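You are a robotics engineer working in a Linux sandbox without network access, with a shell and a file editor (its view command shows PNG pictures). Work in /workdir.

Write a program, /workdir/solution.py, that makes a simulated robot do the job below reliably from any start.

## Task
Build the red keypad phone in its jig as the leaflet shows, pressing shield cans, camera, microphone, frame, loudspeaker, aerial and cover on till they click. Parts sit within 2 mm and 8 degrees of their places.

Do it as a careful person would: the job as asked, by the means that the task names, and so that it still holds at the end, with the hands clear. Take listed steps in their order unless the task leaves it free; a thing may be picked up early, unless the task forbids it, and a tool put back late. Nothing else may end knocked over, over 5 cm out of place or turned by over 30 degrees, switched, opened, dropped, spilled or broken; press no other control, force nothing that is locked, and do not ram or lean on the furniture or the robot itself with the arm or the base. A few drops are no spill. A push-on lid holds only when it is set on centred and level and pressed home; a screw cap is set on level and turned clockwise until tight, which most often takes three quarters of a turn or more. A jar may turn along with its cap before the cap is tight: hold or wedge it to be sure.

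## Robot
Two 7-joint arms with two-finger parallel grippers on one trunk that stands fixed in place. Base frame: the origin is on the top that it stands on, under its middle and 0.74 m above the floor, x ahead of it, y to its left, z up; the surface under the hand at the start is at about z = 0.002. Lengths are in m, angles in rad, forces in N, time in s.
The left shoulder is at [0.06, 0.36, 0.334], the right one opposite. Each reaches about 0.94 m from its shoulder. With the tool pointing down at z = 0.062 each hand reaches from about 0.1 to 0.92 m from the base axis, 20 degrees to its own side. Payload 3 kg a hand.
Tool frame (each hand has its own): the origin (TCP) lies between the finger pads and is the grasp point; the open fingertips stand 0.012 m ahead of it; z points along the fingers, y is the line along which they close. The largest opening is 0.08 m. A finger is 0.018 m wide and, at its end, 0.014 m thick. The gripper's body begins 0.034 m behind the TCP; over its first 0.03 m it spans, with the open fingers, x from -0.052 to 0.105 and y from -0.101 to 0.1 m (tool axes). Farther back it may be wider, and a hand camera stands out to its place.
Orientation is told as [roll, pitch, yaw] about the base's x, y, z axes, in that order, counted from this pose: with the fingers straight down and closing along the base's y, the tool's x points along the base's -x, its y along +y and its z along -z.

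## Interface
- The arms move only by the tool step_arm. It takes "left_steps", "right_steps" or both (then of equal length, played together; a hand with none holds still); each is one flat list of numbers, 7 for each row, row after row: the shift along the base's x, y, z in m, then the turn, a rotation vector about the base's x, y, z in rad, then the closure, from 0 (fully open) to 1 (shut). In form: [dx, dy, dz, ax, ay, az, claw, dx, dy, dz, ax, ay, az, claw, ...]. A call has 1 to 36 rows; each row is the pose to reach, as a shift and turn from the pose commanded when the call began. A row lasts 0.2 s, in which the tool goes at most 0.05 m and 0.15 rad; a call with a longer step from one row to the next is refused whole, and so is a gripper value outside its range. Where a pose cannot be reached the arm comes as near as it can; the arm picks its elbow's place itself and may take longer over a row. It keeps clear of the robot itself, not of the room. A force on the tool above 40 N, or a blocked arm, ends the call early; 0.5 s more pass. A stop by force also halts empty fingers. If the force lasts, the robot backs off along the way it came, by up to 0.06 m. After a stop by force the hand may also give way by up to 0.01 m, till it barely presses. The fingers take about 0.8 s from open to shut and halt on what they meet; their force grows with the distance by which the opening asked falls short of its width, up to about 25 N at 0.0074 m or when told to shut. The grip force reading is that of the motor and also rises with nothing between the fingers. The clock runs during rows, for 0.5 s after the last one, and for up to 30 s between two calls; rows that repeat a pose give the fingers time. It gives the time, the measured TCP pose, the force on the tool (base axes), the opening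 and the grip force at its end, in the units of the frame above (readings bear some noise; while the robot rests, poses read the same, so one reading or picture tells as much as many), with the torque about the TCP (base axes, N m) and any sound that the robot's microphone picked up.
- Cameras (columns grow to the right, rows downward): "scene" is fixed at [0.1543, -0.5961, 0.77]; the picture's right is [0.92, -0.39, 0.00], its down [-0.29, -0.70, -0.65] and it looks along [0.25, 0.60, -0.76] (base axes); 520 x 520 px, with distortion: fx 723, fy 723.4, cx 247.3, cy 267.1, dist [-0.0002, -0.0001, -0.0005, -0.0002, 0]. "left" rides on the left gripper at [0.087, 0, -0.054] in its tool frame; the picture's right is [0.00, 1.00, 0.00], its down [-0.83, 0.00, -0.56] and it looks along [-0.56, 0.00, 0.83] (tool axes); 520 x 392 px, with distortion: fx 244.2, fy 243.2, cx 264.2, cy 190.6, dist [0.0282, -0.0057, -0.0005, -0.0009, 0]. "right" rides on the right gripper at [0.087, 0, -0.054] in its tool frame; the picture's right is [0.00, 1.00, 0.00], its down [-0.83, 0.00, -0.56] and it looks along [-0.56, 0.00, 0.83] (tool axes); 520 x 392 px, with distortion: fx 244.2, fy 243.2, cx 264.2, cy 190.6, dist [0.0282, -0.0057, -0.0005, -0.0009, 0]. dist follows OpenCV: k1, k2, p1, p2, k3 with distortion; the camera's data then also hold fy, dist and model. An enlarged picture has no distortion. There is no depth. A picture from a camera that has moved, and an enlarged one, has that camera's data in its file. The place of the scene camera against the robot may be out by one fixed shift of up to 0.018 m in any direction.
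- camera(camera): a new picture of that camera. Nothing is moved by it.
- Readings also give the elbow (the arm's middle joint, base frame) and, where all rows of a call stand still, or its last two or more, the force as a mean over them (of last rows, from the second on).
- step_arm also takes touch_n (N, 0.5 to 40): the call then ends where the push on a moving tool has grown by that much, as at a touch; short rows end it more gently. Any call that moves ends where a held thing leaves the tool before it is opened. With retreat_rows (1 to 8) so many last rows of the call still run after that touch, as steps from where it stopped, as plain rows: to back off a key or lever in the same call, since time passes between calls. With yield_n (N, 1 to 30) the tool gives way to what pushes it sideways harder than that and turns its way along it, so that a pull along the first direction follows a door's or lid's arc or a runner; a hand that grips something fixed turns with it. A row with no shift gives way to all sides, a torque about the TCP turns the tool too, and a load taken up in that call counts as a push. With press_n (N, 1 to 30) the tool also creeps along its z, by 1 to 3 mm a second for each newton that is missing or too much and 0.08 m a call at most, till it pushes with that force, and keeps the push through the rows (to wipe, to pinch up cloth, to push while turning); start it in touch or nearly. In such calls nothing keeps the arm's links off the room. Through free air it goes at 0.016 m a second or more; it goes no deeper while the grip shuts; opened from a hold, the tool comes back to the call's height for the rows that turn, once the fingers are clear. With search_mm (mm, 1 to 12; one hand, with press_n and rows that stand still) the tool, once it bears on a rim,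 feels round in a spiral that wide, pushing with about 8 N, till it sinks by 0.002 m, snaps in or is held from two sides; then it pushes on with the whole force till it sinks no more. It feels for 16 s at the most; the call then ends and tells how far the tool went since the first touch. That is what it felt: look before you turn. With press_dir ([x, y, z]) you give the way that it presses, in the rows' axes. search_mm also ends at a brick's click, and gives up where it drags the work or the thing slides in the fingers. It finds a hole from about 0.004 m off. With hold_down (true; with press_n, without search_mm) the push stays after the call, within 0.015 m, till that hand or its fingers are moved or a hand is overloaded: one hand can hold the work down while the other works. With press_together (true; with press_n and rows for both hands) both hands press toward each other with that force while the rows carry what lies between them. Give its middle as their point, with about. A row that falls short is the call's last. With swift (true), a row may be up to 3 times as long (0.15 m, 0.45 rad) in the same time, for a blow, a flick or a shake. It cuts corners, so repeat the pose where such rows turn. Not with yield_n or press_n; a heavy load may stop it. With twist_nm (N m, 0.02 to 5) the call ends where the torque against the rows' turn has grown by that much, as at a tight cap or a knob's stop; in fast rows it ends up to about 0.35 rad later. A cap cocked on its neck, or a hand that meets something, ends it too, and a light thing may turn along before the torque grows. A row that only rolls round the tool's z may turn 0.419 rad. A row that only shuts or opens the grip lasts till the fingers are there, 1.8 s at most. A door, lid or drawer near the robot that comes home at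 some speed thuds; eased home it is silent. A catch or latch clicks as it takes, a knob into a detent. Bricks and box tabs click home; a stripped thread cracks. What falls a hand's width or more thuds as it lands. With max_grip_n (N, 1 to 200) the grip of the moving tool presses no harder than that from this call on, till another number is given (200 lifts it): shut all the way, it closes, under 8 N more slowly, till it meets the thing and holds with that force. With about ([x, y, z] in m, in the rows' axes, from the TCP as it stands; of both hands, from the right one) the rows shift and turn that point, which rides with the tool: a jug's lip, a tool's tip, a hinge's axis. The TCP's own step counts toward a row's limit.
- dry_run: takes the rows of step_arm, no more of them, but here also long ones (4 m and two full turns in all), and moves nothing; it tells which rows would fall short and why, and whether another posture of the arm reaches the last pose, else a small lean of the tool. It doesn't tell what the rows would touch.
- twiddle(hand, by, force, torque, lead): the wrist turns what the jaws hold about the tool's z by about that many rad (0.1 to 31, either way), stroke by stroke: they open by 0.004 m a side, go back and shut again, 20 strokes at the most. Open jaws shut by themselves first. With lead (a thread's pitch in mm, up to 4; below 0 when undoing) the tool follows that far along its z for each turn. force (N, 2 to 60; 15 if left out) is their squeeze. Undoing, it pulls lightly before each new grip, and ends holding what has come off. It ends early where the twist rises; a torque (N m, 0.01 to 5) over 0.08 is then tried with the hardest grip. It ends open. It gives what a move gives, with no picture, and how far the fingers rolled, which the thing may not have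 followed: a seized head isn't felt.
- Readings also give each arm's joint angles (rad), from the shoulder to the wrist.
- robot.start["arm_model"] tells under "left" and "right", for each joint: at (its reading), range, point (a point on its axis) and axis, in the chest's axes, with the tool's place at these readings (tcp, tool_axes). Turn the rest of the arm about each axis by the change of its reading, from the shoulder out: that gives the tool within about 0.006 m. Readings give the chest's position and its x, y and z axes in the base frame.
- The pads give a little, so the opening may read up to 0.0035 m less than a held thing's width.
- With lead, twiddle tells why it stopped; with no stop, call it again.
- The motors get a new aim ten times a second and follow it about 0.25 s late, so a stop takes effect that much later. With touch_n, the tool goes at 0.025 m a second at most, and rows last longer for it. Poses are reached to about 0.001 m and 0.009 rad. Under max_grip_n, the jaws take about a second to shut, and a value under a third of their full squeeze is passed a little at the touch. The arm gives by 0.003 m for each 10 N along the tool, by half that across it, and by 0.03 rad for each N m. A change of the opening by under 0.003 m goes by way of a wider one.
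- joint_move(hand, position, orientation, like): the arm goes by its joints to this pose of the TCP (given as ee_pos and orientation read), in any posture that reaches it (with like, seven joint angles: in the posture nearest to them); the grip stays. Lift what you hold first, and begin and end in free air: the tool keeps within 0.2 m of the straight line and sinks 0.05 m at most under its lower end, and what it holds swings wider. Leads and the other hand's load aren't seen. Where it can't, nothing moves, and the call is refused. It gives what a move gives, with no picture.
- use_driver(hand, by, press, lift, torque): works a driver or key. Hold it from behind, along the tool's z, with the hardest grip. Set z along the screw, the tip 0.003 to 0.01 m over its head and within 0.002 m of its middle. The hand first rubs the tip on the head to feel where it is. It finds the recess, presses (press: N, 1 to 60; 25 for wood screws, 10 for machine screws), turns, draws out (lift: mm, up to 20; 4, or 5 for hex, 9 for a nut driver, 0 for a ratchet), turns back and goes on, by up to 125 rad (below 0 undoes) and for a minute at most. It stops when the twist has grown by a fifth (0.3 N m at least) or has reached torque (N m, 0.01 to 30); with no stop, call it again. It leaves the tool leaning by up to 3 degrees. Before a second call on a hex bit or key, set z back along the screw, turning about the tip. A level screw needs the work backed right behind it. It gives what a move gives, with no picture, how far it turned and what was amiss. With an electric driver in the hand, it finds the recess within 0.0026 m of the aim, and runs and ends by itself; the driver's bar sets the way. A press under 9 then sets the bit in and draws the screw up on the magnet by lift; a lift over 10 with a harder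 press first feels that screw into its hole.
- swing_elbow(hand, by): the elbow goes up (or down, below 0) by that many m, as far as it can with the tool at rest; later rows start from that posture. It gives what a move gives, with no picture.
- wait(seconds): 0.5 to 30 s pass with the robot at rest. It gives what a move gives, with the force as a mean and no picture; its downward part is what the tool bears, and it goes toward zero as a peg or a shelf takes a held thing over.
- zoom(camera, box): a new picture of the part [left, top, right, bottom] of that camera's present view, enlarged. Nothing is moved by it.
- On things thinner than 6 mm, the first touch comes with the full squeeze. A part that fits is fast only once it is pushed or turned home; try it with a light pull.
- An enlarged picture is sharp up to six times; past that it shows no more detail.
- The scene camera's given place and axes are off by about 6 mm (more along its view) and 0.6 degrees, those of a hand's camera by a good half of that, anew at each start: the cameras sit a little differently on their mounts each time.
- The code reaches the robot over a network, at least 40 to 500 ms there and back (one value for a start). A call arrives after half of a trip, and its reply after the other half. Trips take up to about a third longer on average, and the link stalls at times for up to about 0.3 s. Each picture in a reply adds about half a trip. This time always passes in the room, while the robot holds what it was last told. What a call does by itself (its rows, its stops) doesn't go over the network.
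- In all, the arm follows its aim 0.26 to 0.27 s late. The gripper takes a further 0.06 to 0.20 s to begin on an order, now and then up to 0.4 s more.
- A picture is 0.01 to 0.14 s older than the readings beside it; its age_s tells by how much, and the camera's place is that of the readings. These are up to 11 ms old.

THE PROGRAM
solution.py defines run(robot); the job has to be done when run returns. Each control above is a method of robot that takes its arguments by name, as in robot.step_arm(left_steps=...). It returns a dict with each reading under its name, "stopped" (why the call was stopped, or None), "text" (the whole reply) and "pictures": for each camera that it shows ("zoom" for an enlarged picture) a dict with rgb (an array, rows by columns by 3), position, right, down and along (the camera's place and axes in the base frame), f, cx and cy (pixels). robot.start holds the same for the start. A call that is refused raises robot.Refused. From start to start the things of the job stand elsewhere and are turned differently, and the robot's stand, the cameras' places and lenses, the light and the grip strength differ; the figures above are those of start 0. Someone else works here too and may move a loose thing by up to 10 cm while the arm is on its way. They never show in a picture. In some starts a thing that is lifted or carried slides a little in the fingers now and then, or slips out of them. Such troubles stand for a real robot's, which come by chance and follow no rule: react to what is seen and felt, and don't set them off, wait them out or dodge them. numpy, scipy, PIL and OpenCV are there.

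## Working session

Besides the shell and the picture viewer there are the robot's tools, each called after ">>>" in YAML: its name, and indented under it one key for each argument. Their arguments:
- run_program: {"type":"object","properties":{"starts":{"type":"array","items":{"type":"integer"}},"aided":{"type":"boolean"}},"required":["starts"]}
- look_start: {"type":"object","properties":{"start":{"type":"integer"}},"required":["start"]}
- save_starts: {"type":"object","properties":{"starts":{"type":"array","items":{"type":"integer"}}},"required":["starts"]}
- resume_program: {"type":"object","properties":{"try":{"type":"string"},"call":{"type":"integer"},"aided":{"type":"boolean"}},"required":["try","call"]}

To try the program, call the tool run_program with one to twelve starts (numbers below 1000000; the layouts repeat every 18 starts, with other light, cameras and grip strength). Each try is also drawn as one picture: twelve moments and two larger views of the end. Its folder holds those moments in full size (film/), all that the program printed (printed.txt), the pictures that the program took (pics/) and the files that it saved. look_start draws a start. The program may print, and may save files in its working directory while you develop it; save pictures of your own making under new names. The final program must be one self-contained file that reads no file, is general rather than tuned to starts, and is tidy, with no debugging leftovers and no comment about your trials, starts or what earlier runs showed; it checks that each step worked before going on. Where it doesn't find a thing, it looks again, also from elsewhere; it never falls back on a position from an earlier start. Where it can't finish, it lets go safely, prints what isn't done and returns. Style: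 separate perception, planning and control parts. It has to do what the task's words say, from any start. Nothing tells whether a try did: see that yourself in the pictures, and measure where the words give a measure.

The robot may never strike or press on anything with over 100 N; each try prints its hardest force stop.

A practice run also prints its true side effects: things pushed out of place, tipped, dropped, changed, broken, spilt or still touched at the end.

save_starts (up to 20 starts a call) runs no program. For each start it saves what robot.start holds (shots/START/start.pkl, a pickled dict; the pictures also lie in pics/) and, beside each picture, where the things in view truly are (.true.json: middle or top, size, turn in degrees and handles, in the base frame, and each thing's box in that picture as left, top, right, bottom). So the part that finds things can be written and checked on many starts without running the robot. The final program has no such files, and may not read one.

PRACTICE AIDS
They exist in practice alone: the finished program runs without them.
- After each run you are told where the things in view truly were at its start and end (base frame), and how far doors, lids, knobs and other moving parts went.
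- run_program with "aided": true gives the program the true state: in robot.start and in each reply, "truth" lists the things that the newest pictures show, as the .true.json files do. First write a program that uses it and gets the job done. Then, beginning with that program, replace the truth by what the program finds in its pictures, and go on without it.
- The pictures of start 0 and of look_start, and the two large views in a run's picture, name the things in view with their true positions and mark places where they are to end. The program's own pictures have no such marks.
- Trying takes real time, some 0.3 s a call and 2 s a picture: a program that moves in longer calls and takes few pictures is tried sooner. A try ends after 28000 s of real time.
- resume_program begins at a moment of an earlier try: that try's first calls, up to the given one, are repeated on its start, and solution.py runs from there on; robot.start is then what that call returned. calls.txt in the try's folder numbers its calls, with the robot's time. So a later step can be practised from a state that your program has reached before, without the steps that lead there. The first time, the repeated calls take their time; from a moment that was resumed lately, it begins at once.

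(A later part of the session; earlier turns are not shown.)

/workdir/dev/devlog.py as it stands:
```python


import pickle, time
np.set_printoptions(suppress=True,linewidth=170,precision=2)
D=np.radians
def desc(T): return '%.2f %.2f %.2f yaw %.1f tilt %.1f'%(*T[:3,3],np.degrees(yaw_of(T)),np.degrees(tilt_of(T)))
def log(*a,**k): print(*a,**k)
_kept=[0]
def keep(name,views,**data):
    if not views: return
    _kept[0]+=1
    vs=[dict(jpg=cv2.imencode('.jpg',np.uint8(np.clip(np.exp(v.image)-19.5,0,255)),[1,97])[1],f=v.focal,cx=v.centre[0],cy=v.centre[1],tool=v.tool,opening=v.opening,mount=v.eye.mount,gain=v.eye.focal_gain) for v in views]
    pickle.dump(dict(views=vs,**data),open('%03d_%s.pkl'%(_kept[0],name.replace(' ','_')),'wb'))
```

```bash
cd /workdir && ls && wc -l src/*.py && cat dev/build.sh
```

```text
__pycache__
dev
pics
runs
shots
solution.py
src
start0
surveys
tmp
   100 src/a_base.py
   266 src/b_models.py
   107 src/b_parts.py
   276 src/c_see.py
   191 src/d_find.py
   232 src/d_survey.py
    95 src/e_kin.py
   245 src/f_plan.py
   338 src/f_task.py
   267 src/g_hand.py
   456 src/h_job.py
  2573 total
#!/bin/bash
# dev/build.sh [extra.py] : src + dev helpers + extras -> solution.py.  R=runs/NNN_startK/state_CALL.pk dev/build.sh resumes from that checkpoint
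cd /workdir; cat src/[a-z]_*.py dev/devlog.py dev/devrun.py "$@" > solution.py
if [ -n "$R" ]; then echo "RESUME = '/workdir/$R'" >> solution.py; fi
python -m py_compile solution.py; python -m pyflakes solution.py 2>/dev/null | grep -v redefinition | head
```

```bash
cd /workdir && cat src/a_base.py src/b_models.py src/b_parts.py
```

```text
"""Builds the red keypad phone in its jig.

Lengths are in millimetres and angles in radians; only the calls to the robot use metres.
Sections: geometry, part models, perception, planning, control, the job.
"""
import itertools
from dataclasses import dataclass, field, replace

import cv2
import numpy as np
from scipy.ndimage import binary_opening, distance_transform_edt, gaussian_filter1d, label, map_coordinates
from scipy.optimize import least_squares
from scipy.sparse.csgraph import dijkstra
from scipy.spatial.transform import Rotation

# ======================================================================================
# Geometry: poses are 4 x 4 matrices
# ======================================================================================

UP = np.array([0.0, 0.0, 1.0])
FINGERS_DOWN = np.diag([-1.0, 1.0, -1.0, 1.0])


def pose(position=(0, 0, 0), turn=(0, 0, 0)):
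    """Pose from a position and a rotation vector."""
    T = np.eye(4)
    T[:3, :3] = cv2.Rodrigues(np.array(turn, float))[0]
    T[:3, 3] = position
    return T


def flat(x, y, z=0.0, yaw=0.0):
    return pose((x, y, z), (0, 0, yaw))


def inverse(T):
    out = np.eye(4)
    out[:3, :3] = T[:3, :3].T
    out[:3, 3] = -T[:3, :3].T @ T[:3, 3]
    return out


def apply(T, points):
    return np.asarray(points, float) @ T[:3, :3].T + T[:3, 3]


def shifted(T, shift):
    """T moved along the base axes."""
    out = T.copy()
    out[:3, 3] += shift
    return out


def raised(T, height):
    return shifted(T, (0, 0, height))


def at_height(T, z):
    return raised(T, z - T[2, 3])


def rotvec(R):
    return Rotation.from_matrix(R[:3, :3]).as_rotvec()


def yaw_of(T):
    return np.arctan2(T[1, 0] - T[0, 1], T[0, 0] + T[1, 1])


def tilt_of(T):
    return np.arccos(np.clip(T[2, 2], -1, 1))


def levelled(T):
    return flat(*T[:3, 3], yaw_of(T))


def wrap(angle, period=2 * np.pi):
    return (angle + period / 2) % period - period / 2


def unit(v):
    return v / np.maximum(np.linalg.norm(v, axis=-1, keepdims=True), 1e-12)


def tool_down(x, y, z, yaw):
    return flat(x, y, z, yaw) @ FINGERS_DOWN


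def levelled_tool(T):
    return levelled(T @ FINGERS_DOWN) @ FINGERS_DOWN


def between(A, B, share):
    """Pose on the straight way from A to B."""
    T = pose(turn=share * rotvec(B[:3, :3] @ A[:3, :3].T)) @ A
    T[:3, 3] = A[:3, 3] + share * (B[:3, 3] - A[:3, 3])
    return T


# ======================================================================================
# Part models: flat patches stacked from the bottom up, as seen from above.
# A part's origin is the middle of its underside, and its +y points to the phone's top.
# ======================================================================================


def box(x, y, width, length, radius=0.0):
    """Counter-clockwise outline of a rectangle with rounded corners."""
    outline = []
    for quarter, (sx, sy) in enumerate([(1, 1), (-1, 1), (-1, -1), (1, -1)]):
        for angle in (quarter + np.linspace(0, 1, 7 if radius else 1)) * np.pi / 2:
            outline.append([x + sx * (width / 2 - radius) + radius * np.cos(angle),
                            y + sy * (length / 2 - radius) + radius * np.sin(angle)])
    return np.array(outline)


def disc(x, y, diameter):
    angles = np.linspace(0, 2 * np.pi, 32, endpoint=False)
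    return np.c_[x + diameter / 2 * np.cos(angles), y + diameter / 2 * np.sin(angles)]


@dataclass
class Patch:
    outline: np.ndarray
    z: float
    colour: tuple = None  # None: an opening
    foot: float = None  # the patch tops a block that reaches down to here
    lip: float = None  # height of a recess's edge


def pocket(outer, inner, top, floor, rim_colour, floor_colour):
    """A rim with a chamfered lead-in round a recess."""
    return [Patch(outer, top, rim_colour), Patch(inner, floor, floor_colour, lip=top - 1)]


def log_colour(rgb):
    return np.log(np.asarray(rgb, np.float32) + 20)


class Model:
    """The shape and look of a thing: a height map, sample points on its edges and on its faces."""

    CELL = 0.2

    def __init__(self, patches, symmetry=1):
        self.patches, self.symmetry = patches, symmetry
        corners = np.vstack([p.outline for p in patches])
        self.size = np.r_[np.ptp(corners, axis=0), max(p.z for p in patches)]
        self.radius = np.linalg.norm(corners, axis=1).max()
        self.corner = corners.min(0) - 2
        self.labels = np.full(np.ceil((self.size[1::-1] + 4) / self.CELL).astype(int), -1, np.int32)
        for i, patch in enumerate(patches):
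            cells = np.round((patch.outline - self.corner) / self.CELL * 16).astype(np.int32)
            cv2.fillPoly(self.labels, [cells], i, shift=4)
        self.known = np.array([p.colour is not None for p in patches] + [False])
        self.heights = np.where(self.known, [p.z for p in patches] + [0], -np.inf)
        self.colours = log_colour([p.colour or (0, 0, 0) for p in patches] + [(0, 0, 0)])
        self.points, self.normals, self.contrasts, self.owners = self._edge_samples()
        self.face_points, self.face_owners = self._face_samples()
        self.template = self._template()

    def label_at(self, xy):
        cells = np.round((xy[..., :2] - self.corner) / self.CELL).astype(int)
        cells = np.clip(cells, 0, np.array(self.labels.shape[::-1]) - 1)
        return self.labels[cells[..., 1], cells[..., 0]]

    def height_at(self, xy):
        return self.heights[self.label_at(xy)]

    def _edge_samples(self):
        samples = []
        for i, patch in enumerate(self.patches):
            ring = np.vstack([patch.outline, patch.outline[:1]])
            along = np.r_[0, np.cumsum(np.linalg.norm(np.diff(ring, axis=0), axis=1))]
            count = int(max(12, along[-1] / np.clip(self.radius / 14, 0.5, 2.5)))
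            at = (np.arange(count) + 0.5) * along[-1] / count
            side = np.searchsorted(along, at) - 1
            tangent = unit(ring[side + 1] - ring[side])
            xy = ring[side] + tangent * (at - along[side])[:, None]
            normal = np.c_[tangent[:, 1], -tangent[:, 0]]
            inner, outer = self.label_at(xy - 0.35 * normal), self.label_at(xy + 0.35 * normal)
            contrast = self.colours[i] - self.colours[outer]
            signed = self.known[i] & self.known[outer] & (np.linalg.norm(contrast, axis=1) > 0.4)
            contrast = unit(contrast) * signed[:, None]
            keep = (inner == i) & (outer < i)
            for z in [patch.lip or patch.z] + ([] if patch.foot is None else [patch.foot]):
                rows = np.c_[xy, np.full(count, z), normal, np.zeros(count), contrast, np.full(count, i)]
                samples.append(rows[keep])
        samples = np.vstack(samples)
        return samples[:, :3], samples[:, 3:6], samples[:, 6:9], samples[:, 9].astype(int)

    def _face_samples(self):
        step = self.radius / 22
        xy = np.mgrid[-self.radius:self.radius:step, -self.radius:self.radius:step].reshape(2, -1).T
        labels = self.label_at(xy)
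        keep = self.known[labels]
        for shift in ((1, 0), (0, 1), (-1, 0), (0, -1)):
            keep &= self.label_at(xy + np.array(shift) * max(0.4, step / 3)) == labels
        return np.c_[xy, self.heights[labels]][keep], labels[keep]

    def _template(self):
        """A few edge points with their normals, and a few face points with their colours, for a coarse search."""
        def spread(chosen, count):
            chosen = np.flatnonzero(chosen)
            return chosen[np.unique(np.linspace(0, len(chosen) - 1, count).astype(int))] if len(chosen) else chosen

        upper = np.array([self.patches[i].foot != z for i, z in zip(self.owners, self.points[:, 2])])
        broad = np.array([np.ptp(p.outline, axis=0).min() > self.radius / 20 + 0.45 for p in self.patches])
        marked = (self.contrasts.any(1) | ~self.known[self.owners]) & broad[self.owners]
        edges = np.r_[spread(upper & (self.owners == 0), 36), spread(upper & marked, 24)]
        shades, shade_of = np.unique(self.colours[self.face_owners], axis=0, return_inverse=True)
        shares = np.sqrt(np.bincount(shade_of.ravel()))
        faces = np.concatenate([spread(shade_of.ravel() == i, round(24 * share / shares.sum()))
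                                for i, share in enumerate(shares)])
        return self.points[edges], self.normals[edges], self.face_points[faces], shades, shade_of.ravel()[faces]

    def turned_to(self, T, yaw):
        """Of the poses that look the same as T, the one nearest to the yaw."""
        turn = wrap(yaw - yaw_of(T))
        return T @ flat(0, 0, 0, turn - wrap(turn, 2 * np.pi / self.symmetry) if self.symmetry else turn)

    def rim(self, T):
        """Points round the thing's lower and upper outline."""
        return apply(T, self.points[self.owners == 0])

    def hides(self, points, eye):
        """Whether the thing stands between the points and the eye; all in its own frame."""
        rays = eye - points
        rises = np.array([0.5, 1.0, 1.7, 2.6, 3.8, 5.5, 8.0])[:, None, None]
        probes = points + rays / np.maximum(rays[:, 2:], 1.0) * rises
        return np.any(self.height_at(probes) > probes[..., 2] + 0.3, axis=0)


RED, BLACK, GOLD, STEEL = (125, 42, 38), (48, 50, 52), (185, 152, 78), (180, 178, 168)
GREEN, WHITE, CHIP = (46, 92, 72), (188, 188, 178), (40, 42, 40)


def jig_model():
    patches = [Patch(box(0, 0, 91.8, 161.8, 6), 9.45, (154, 151, 142))]
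    for sx, sy in itertools.product((-1, 1), repeat=2):
        for thickness, top in ((4.6, 12.4), (2.4, 14.5)):
            patches += [Patch(box(sx * (32 - thickness / 2), sy * 58.3, thickness, 12), top, BLACK, foot=10),
                        Patch(box(sx * 21.4, sy * (69 - thickness / 2), 12, thickness), top, BLACK, foot=10)]
    return Model(patches, symmetry=2)


def tray_model(width):
    return Model([Patch(box(0, 0, width, 146, 8), 4, (150, 155, 155))], symmetry=2)


def shell_model():
    return Model(
        [Patch(box(0, 0, 54, 128, 4.5), 7.2, RED, foot=0.3), Patch(box(0, 0, 50.8, 124.8, 3), 1.2, RED, lip=6.5)]
        + pocket(box(0, 17.1, 47.6, 63.6, 2.5), box(0, 17.1, 43.7, 59.6, 0.8), 4.8, 1.2, RED, RED)
        + pocket(box(0, 54.3, 18.2, 10.2, 2.5), box(0, 54.3, 15.6, 7.6, 1.3), 4.8, 1.2, RED, RED)
        + [Patch(box(0, 18.6, 37.9, 50.8, 0.8), 1.4, (40, 41, 35)), Patch(box(0, 54.3, 9.6, 1.5, 0.7), 1.3, BLACK),
           Patch(box(0, -38.6, 42.6, 40.7), 0.6)])


def earpiece_model():
    return Model([Patch(box(0, 0, 15, 7, 1), 2.6, BLACK, foot=0), Patch(box(0, 0, 8, 5, 0.6), 2.8, STEEL),
                  Patch(box(-5.7, 0, 1.4, 4), 2.9, GOLD), Patch(box(5.7, 0, 1.4, 4), 2.9, GOLD)], symmetry=2)


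def display_model():
    return Model([Patch(box(0, 0, 43, 59, 0.8), 2.4, (142, 140, 130), foot=0),
                  Patch(box(0, 13.2, 26, 9), 2.45, WHITE), Patch(box(0, -19.8, 24, 17.6), 2.45, (160, 105, 48)),
                  Patch(box(0, -24.6, 16, 3.7), 3.2, GOLD)])


def keypad_model():
    domes = [Patch(disc(x, y, 4.3), 4.7, (132, 132, 121)) for x in (-15, 0, 15) for y in (1.7, -4.4, -11, -17.6)]
    return Model([Patch(box(0, 0, 49.7, 46.8, 3), 4.5, (180, 180, 170), foot=2.4),
                  Patch(box(-17, 14, 9.5, 10.7, 2.5), 4.7, (70, 131, 90)),
                  Patch(box(17, 14, 9.5, 10.7, 2.5), 4.7, (167, 81, 76))] + domes)


def board_model():
    chips = [(-9, 29, 17.7, 13.5, 2.4), (13.5, 29, 8.5, 6.4, 2.4), (-12, 6, 9.2, 9.2, 1.7), (3, 7, 6.2, 7.2, 1.7),
             (-16, -44, 6.1, 6.1, 1.7)]
    contacts = [Patch(box(x, y, 1.3, 4.2), 3.5, GOLD) for x in (-2.5, 0, 2.5) for y in (-18.3, -25.3)]
    return Model(
        [Patch(box(0, 0, 50, 124, 3), 1.0, GREEN, foot=0)]
        + pocket(box(0, 50, 11.4, 11.4, 1.8), box(0, 50, 8.9, 8.9, 0.6), 3.6, 1.0, STEEL, GREEN)
        + pocket(box(14, -53, 9.8, 9.8, 2.2), box(14, -53, 7.5, 7.5, 1.2), 2.5, 1.0, STEEL, GREEN)
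        + [Patch(box(-9, 29, 22.1, 18, 1), 2.3, STEEL), Patch(box(-9, 29, 20.6, 16.4, 0.4), 1, GREEN, lip=2.7),
           Patch(box(13.5, 29, 13.1, 10.9, 1), 2.3, STEEL), Patch(box(13.5, 29, 11.6, 9.4, 0.4), 1, GREEN, lip=2.7)]
        + [Patch(box(x, y, w, h), z, CHIP) for x, y, w, h, z in chips]
        + [Patch(box(15, 4.1, 4, 6), 2.1, STEEL), Patch(box(-6.1, -54.9, 8, 6), 2.8, STEEL),
           Patch(box(0, -21.8, 17, 27, 0.5), 3.3, STEEL), Patch(box(0, -21.8, 10.9, 12.8), 3.45, CHIP)] + contacts)


def can_model(width, length, height):
    holes = [Patch(disc(sx * width / 4, sy * length / 4, 1.05), height, BLACK) for sx in (-1, 1) for sy in (-1, 1)]
    return Model([Patch(box(0, 0, width - 0.15, length - 0.15, 1.2), height - 0.2, STEEL, foot=0)] + holes, symmetry=2)


def microphone_model():
    return Model([Patch(box(0, 0, 7, 7, 0.9), 2.1, (58, 96, 144), foot=0), Patch(disc(0, 0, 4.35), 2.3, GOLD)],
                 symmetry=4)


def camera_model():
    return Model([Patch(box(0, 0, 8.4, 8.4, 0.4), 3.6, BLACK, foot=0), Patch(disc(0, 0, 6.4), 5.6, BLACK),
                  Patch(disc(0, 0, 3.2), 5.7, (40, 60, 95))], symmetry=4)


def frame_model():
    rims = [(box(-15.4, 52.4, 10, 16, 2), box(-15.4, 52.4, 7.8, 13.8, 1), 6.3),
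            (box(15, 54, 13, 12, 2), box(15, 54, 10.8, 9.8, 1), 6.3),
            (disc(-8, 26, 27.1), disc(-8, 26, 24.6), 6.4), (disc(14.7, 20, 12.9), disc(14.7, 20, 10.8), 5.5),
            (box(0, -19.1, 43.2, 58.2, 2.5), box(0, -19.1, 40.8, 55.8, 1), 6.4),
            (box(0, -54.7, 42.8, 12, 2), box(0, -54.7, 40.8, 9.9, 1), 5.5)]
    return Model(
        [Patch(box(0, 0, 50, 124, 3), 6.3, BLACK, foot=0.1), Patch(box(0, 0, 47.4, 121.6, 2), 3.8, BLACK, lip=6.9)]
        + [patch for outer, inner, top in rims for patch in pocket(outer, inner, top, 3.8, BLACK, BLACK)]
        + [Patch(box(0, 50, 12, 12), 3.8), Patch(box(0, -22, 16, 26.1), 3.8),
           Patch(np.array([(8.1, -12.6), (12.1, -9), (8.1, -9)]), 3.85, WHITE)]
        + [Patch(box(x, 6.9, 1.9, 3.8), 4, GOLD) for x in (-15, -11.5, -8)])


def aerial_model():
    bars = [(-10.4, 2.5, 14), (-12, -2.5, 11), (-10.4, 0, 8), (-2, 0, 4.8)]
    posts = [(-16.8, 0, 6), (-7, -1.25, 3.5), (-3.9, 1.25, 3.5)]
    trace = [box(s * x, s * y, w, 1.1) for x, y, w in bars for s in (-1, 1)]
    trace += [box(s * x, s * y, 1.1, h) for x, y, h in posts for s in (-1, 1)]
    return Model([Patch(box(0, 0, 40, 9, 1), 4, BLACK, foot=0)] + [Patch(t, 4.1, (175, 124, 85)) for t in trace],
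                 symmetry=2)


def motor_model():
    return Model([Patch(disc(0, 0, 10), 2.8, STEEL, foot=0), Patch(disc(0, 0, 7.2), 3.1, (181, 160, 75))], symmetry=0)


def loudspeaker_model():
    return Model([Patch(disc(0, 0, 24), 4, BLACK, foot=0), Patch(disc(0, 0, 15), 5.3, STEEL)], symmetry=0)


def sim_model():
    outline = np.array([(7.5, -12.5), (7.5, 9.5), (4.5, 12.5), (-7.5, 12.5), (-7.5, -12.5)])
    return Model([Patch(outline, 0.8, (207, 179, 64), foot=0)])


def torch_model():
    return Model([Patch(box(0, 0, 10, 9, 1), 5.6, WHITE, foot=0), Patch(disc(0, 0, 3), 5.8, (196, 184, 102))],
                 symmetry=2)


def jack_model():
    pads = [Patch(box(x, y, 1.1, 2.2), 5.1, (210, 165, 80)) for x in (-2, 2) for y in (-3, 3)]
    return Model([Patch(box(0, 0, 7, 13, 0.5), 5, (194, 114, 59), foot=0)] + pads, symmetry=2)


def battery_model():
    contacts = [Patch(box(x, 23.6, 2.3, 6.3), 6.6, GOLD) for x in (-15, -11.5, -8)]
    return Model([Patch(box(0, 0, 40, 55, 0.8), 6.5, (48, 70, 104), foot=0),
                  Patch(box(0, 22.5, 38, 8.3), 6.55, WHITE)] + contacts)


def cover_model():
    slots = [Patch(box(-7.8, 26.2 + 3.2 * k, w, 1.2, 0.6), 11.6, BLACK) for k, w in
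             ((-2, 12), (-1, 17), (0, 19), (1, 17), (2, 12))]
    return Model([Patch(box(0, 0, 54, 128, 4.5), 10.7, RED, foot=0), Patch(box(0, 50.2, 13, 13, 3), 11.6, BLACK),
                  Patch(disc(15, 54.1, 7), 11.6, WHITE)] + slots)


# ======================================================================================
# The build, in the leaflet's order
# ======================================================================================

TABLE_TOP, MAT_TOP, TRAY_TOP = 0.0, 2.0, 6.0
CLICK_RISE = 1.5  # a part lies this much higher before it has clicked
ACROSS, ALONG = 0, 1  # the part's axis along which the fingers close


@dataclass
class Grip:
    axis: int
    tip: float  # height of the fingertips over the part's underside
    shifts: tuple = (0,)  # of the fingers along the gripped sides
    squeeze: float = 3.0


@dataclass
class Press:
    spot: tuple  # on the part
    axis: int
    force: float  # the most that it bears, in newtons


@dataclass(eq=False)
class Thing:
    name: str
    model: Model
    rest: float = MAT_TOP  # the usual height of its underside
    pose: np.ndarray = None
    leads: list = field(default_factory=list)  # further places where it may be
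    hauled: bool = False

    @property
    def place(self):
        return self.pose


@dataclass(eq=False)
class Part(Thing):
    host: Thing = None
    seat: tuple = None  # in the host's frame
    grips: list = None
    press: Press = None
    tray: Thing = None
    placed: bool = False  # let go at its place
    clicked: bool = False
    fitted: bool = False  # seen to be home
    presses: int = 0  # since it was last set down
    nudges: int = 0
    misses: int = 0  # looks in a row that did not show it clearly
    doubts: int = 0  # such looks at the place where it is now thought to be
    failed_grasps: list = field(default_factory=list)

    @property
    def place(self):
        """Where it belongs."""
        fitted = isinstance(self.host, Part) and self.host.fitted
        return levelled(self.host.pose if fitted else self.host.place) @ flat(*self.seat)

    @property
    def mouth(self):
        """Where it is let go."""
        return raised(self.place, CLICK_RISE - 0.7 if self.press else 0)


def phone_kit():
    """The jig, the two trays and the parts."""
    jig = Thing("jig", jig_model())
    wide, small = Thing("wide tray", tray_model(236)), Thing("small tray", tray_model(186))
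    parts = []

    def add(name, model, tray, host, seat, grips, press=None, on_stand=13.1):
        parts.append(Part(name, model, on_stand if tray else MAT_TOP, host=host, seat=seat, grips=grips, press=press, tray=tray))
        return parts[-1]

    spread = (0, -15, 15, -30, 30)
    shell = add("front shell", shell_model(), None, jig, (0, 0, 10), [Grip(ACROSS, 1.5, spread)])
    add("earpiece", earpiece_model(), small, shell, (0, 54.3, 1.7), [Grip(ACROSS, 0.6, (-4.8, 4.8))])
    add("display", display_model(), wide, shell, (0, 17.1, 1.9), [Grip(ALONG, 0.7), Grip(ACROSS, 0.5)])
    add("keypad", keypad_model(), wide, shell, (0, -38.5, 0.2), [Grip(ACROSS, 2.7), Grip(ALONG, 2.7)])
    board = add("circuit board", board_model(), wide, shell, (0, 0, 5.0), [Grip(ACROSS, -0.5, spread[:3])])
    add("small shield can", can_model(15, 13, 2.6), small, board, (13.5, 29, 1.1),
        [Grip(ALONG, 0.4), Grip(ACROSS, 0.4)], Press((0, 0, 2.4), ALONG, 14), on_stand=11.3)
    add("large shield can", can_model(24, 20, 2.6), None, board, (-9, 29, 1.1),
        [Grip(ALONG, 0.5, (0, -5, 5)), Grip(ACROSS, 0.5, (0, -5, 5))], Press((0, 0, 2.4), ALONG, 14))
    add("microphone", microphone_model(), small, board, (14, -53, 1.1),
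        [Grip(ACROSS, 0, (5, -5)), Grip(ALONG, 0, (5, -5))], Press((0, 0, 2.3), ACROSS, 12))
    add("camera", camera_model(), small, board, (0, 50, 1.1),
        [Grip(ACROSS, 1), Grip(ALONG, 1)], Press((0, 0, 5.7), ACROSS, 12))
    frame = add("inner frame", frame_model(), None, board, (0, 0, 1.1),
                [Grip(ACROSS, 2.5, spread)], Press((0, -1, 3.8), ACROSS, 18))
    add("aerial", aerial_model(), small, frame, (0, -54.7, 3.8),
        [Grip(ALONG, 1.6), Grip(ACROSS, 1.6)], Press((0, 0, 4.1), ACROSS, 5))
    add("vibration motor", motor_model(), small, frame, (14.7, 20, 3.8), [Grip(ALONG, 0.4)])
    add("loudspeaker", loudspeaker_model(), small, frame, (-8, 26, 3.8),
        [Grip(ALONG, 1.6), Grip(ACROSS, 1.6)], Press((0, 0, 5.3), ALONG, 10))
    add("SIM card", sim_model(), small, frame, (0, -22, 2.6),
        [Grip(ALONG, -1.2, squeeze=2), Grip(ACROSS, -3, squeeze=2)])
    add("torch", torch_model(), small, frame, (15, 54, 3.8), [Grip(ACROSS, 2.8), Grip(ALONG, 2.8)])
    add("earphone jack", jack_model(), small, frame, (-15.4, 52.4, 3.8), [Grip(ACROSS, 2.5), Grip(ALONG, 2.5)])
    add("battery", battery_model(), None, frame, (0, -19.1, 3.8), [Grip(ACROSS, 3.3), Grip(ALONG, 3.3)])
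    add("back cover", cover_model(), None, shell, (0, 0, 7.5),
        [Grip(ACROSS, 4, spread)], Press((0, 0, 10.7), ALONG, 25))
    return jig, [wide, small], parts
```

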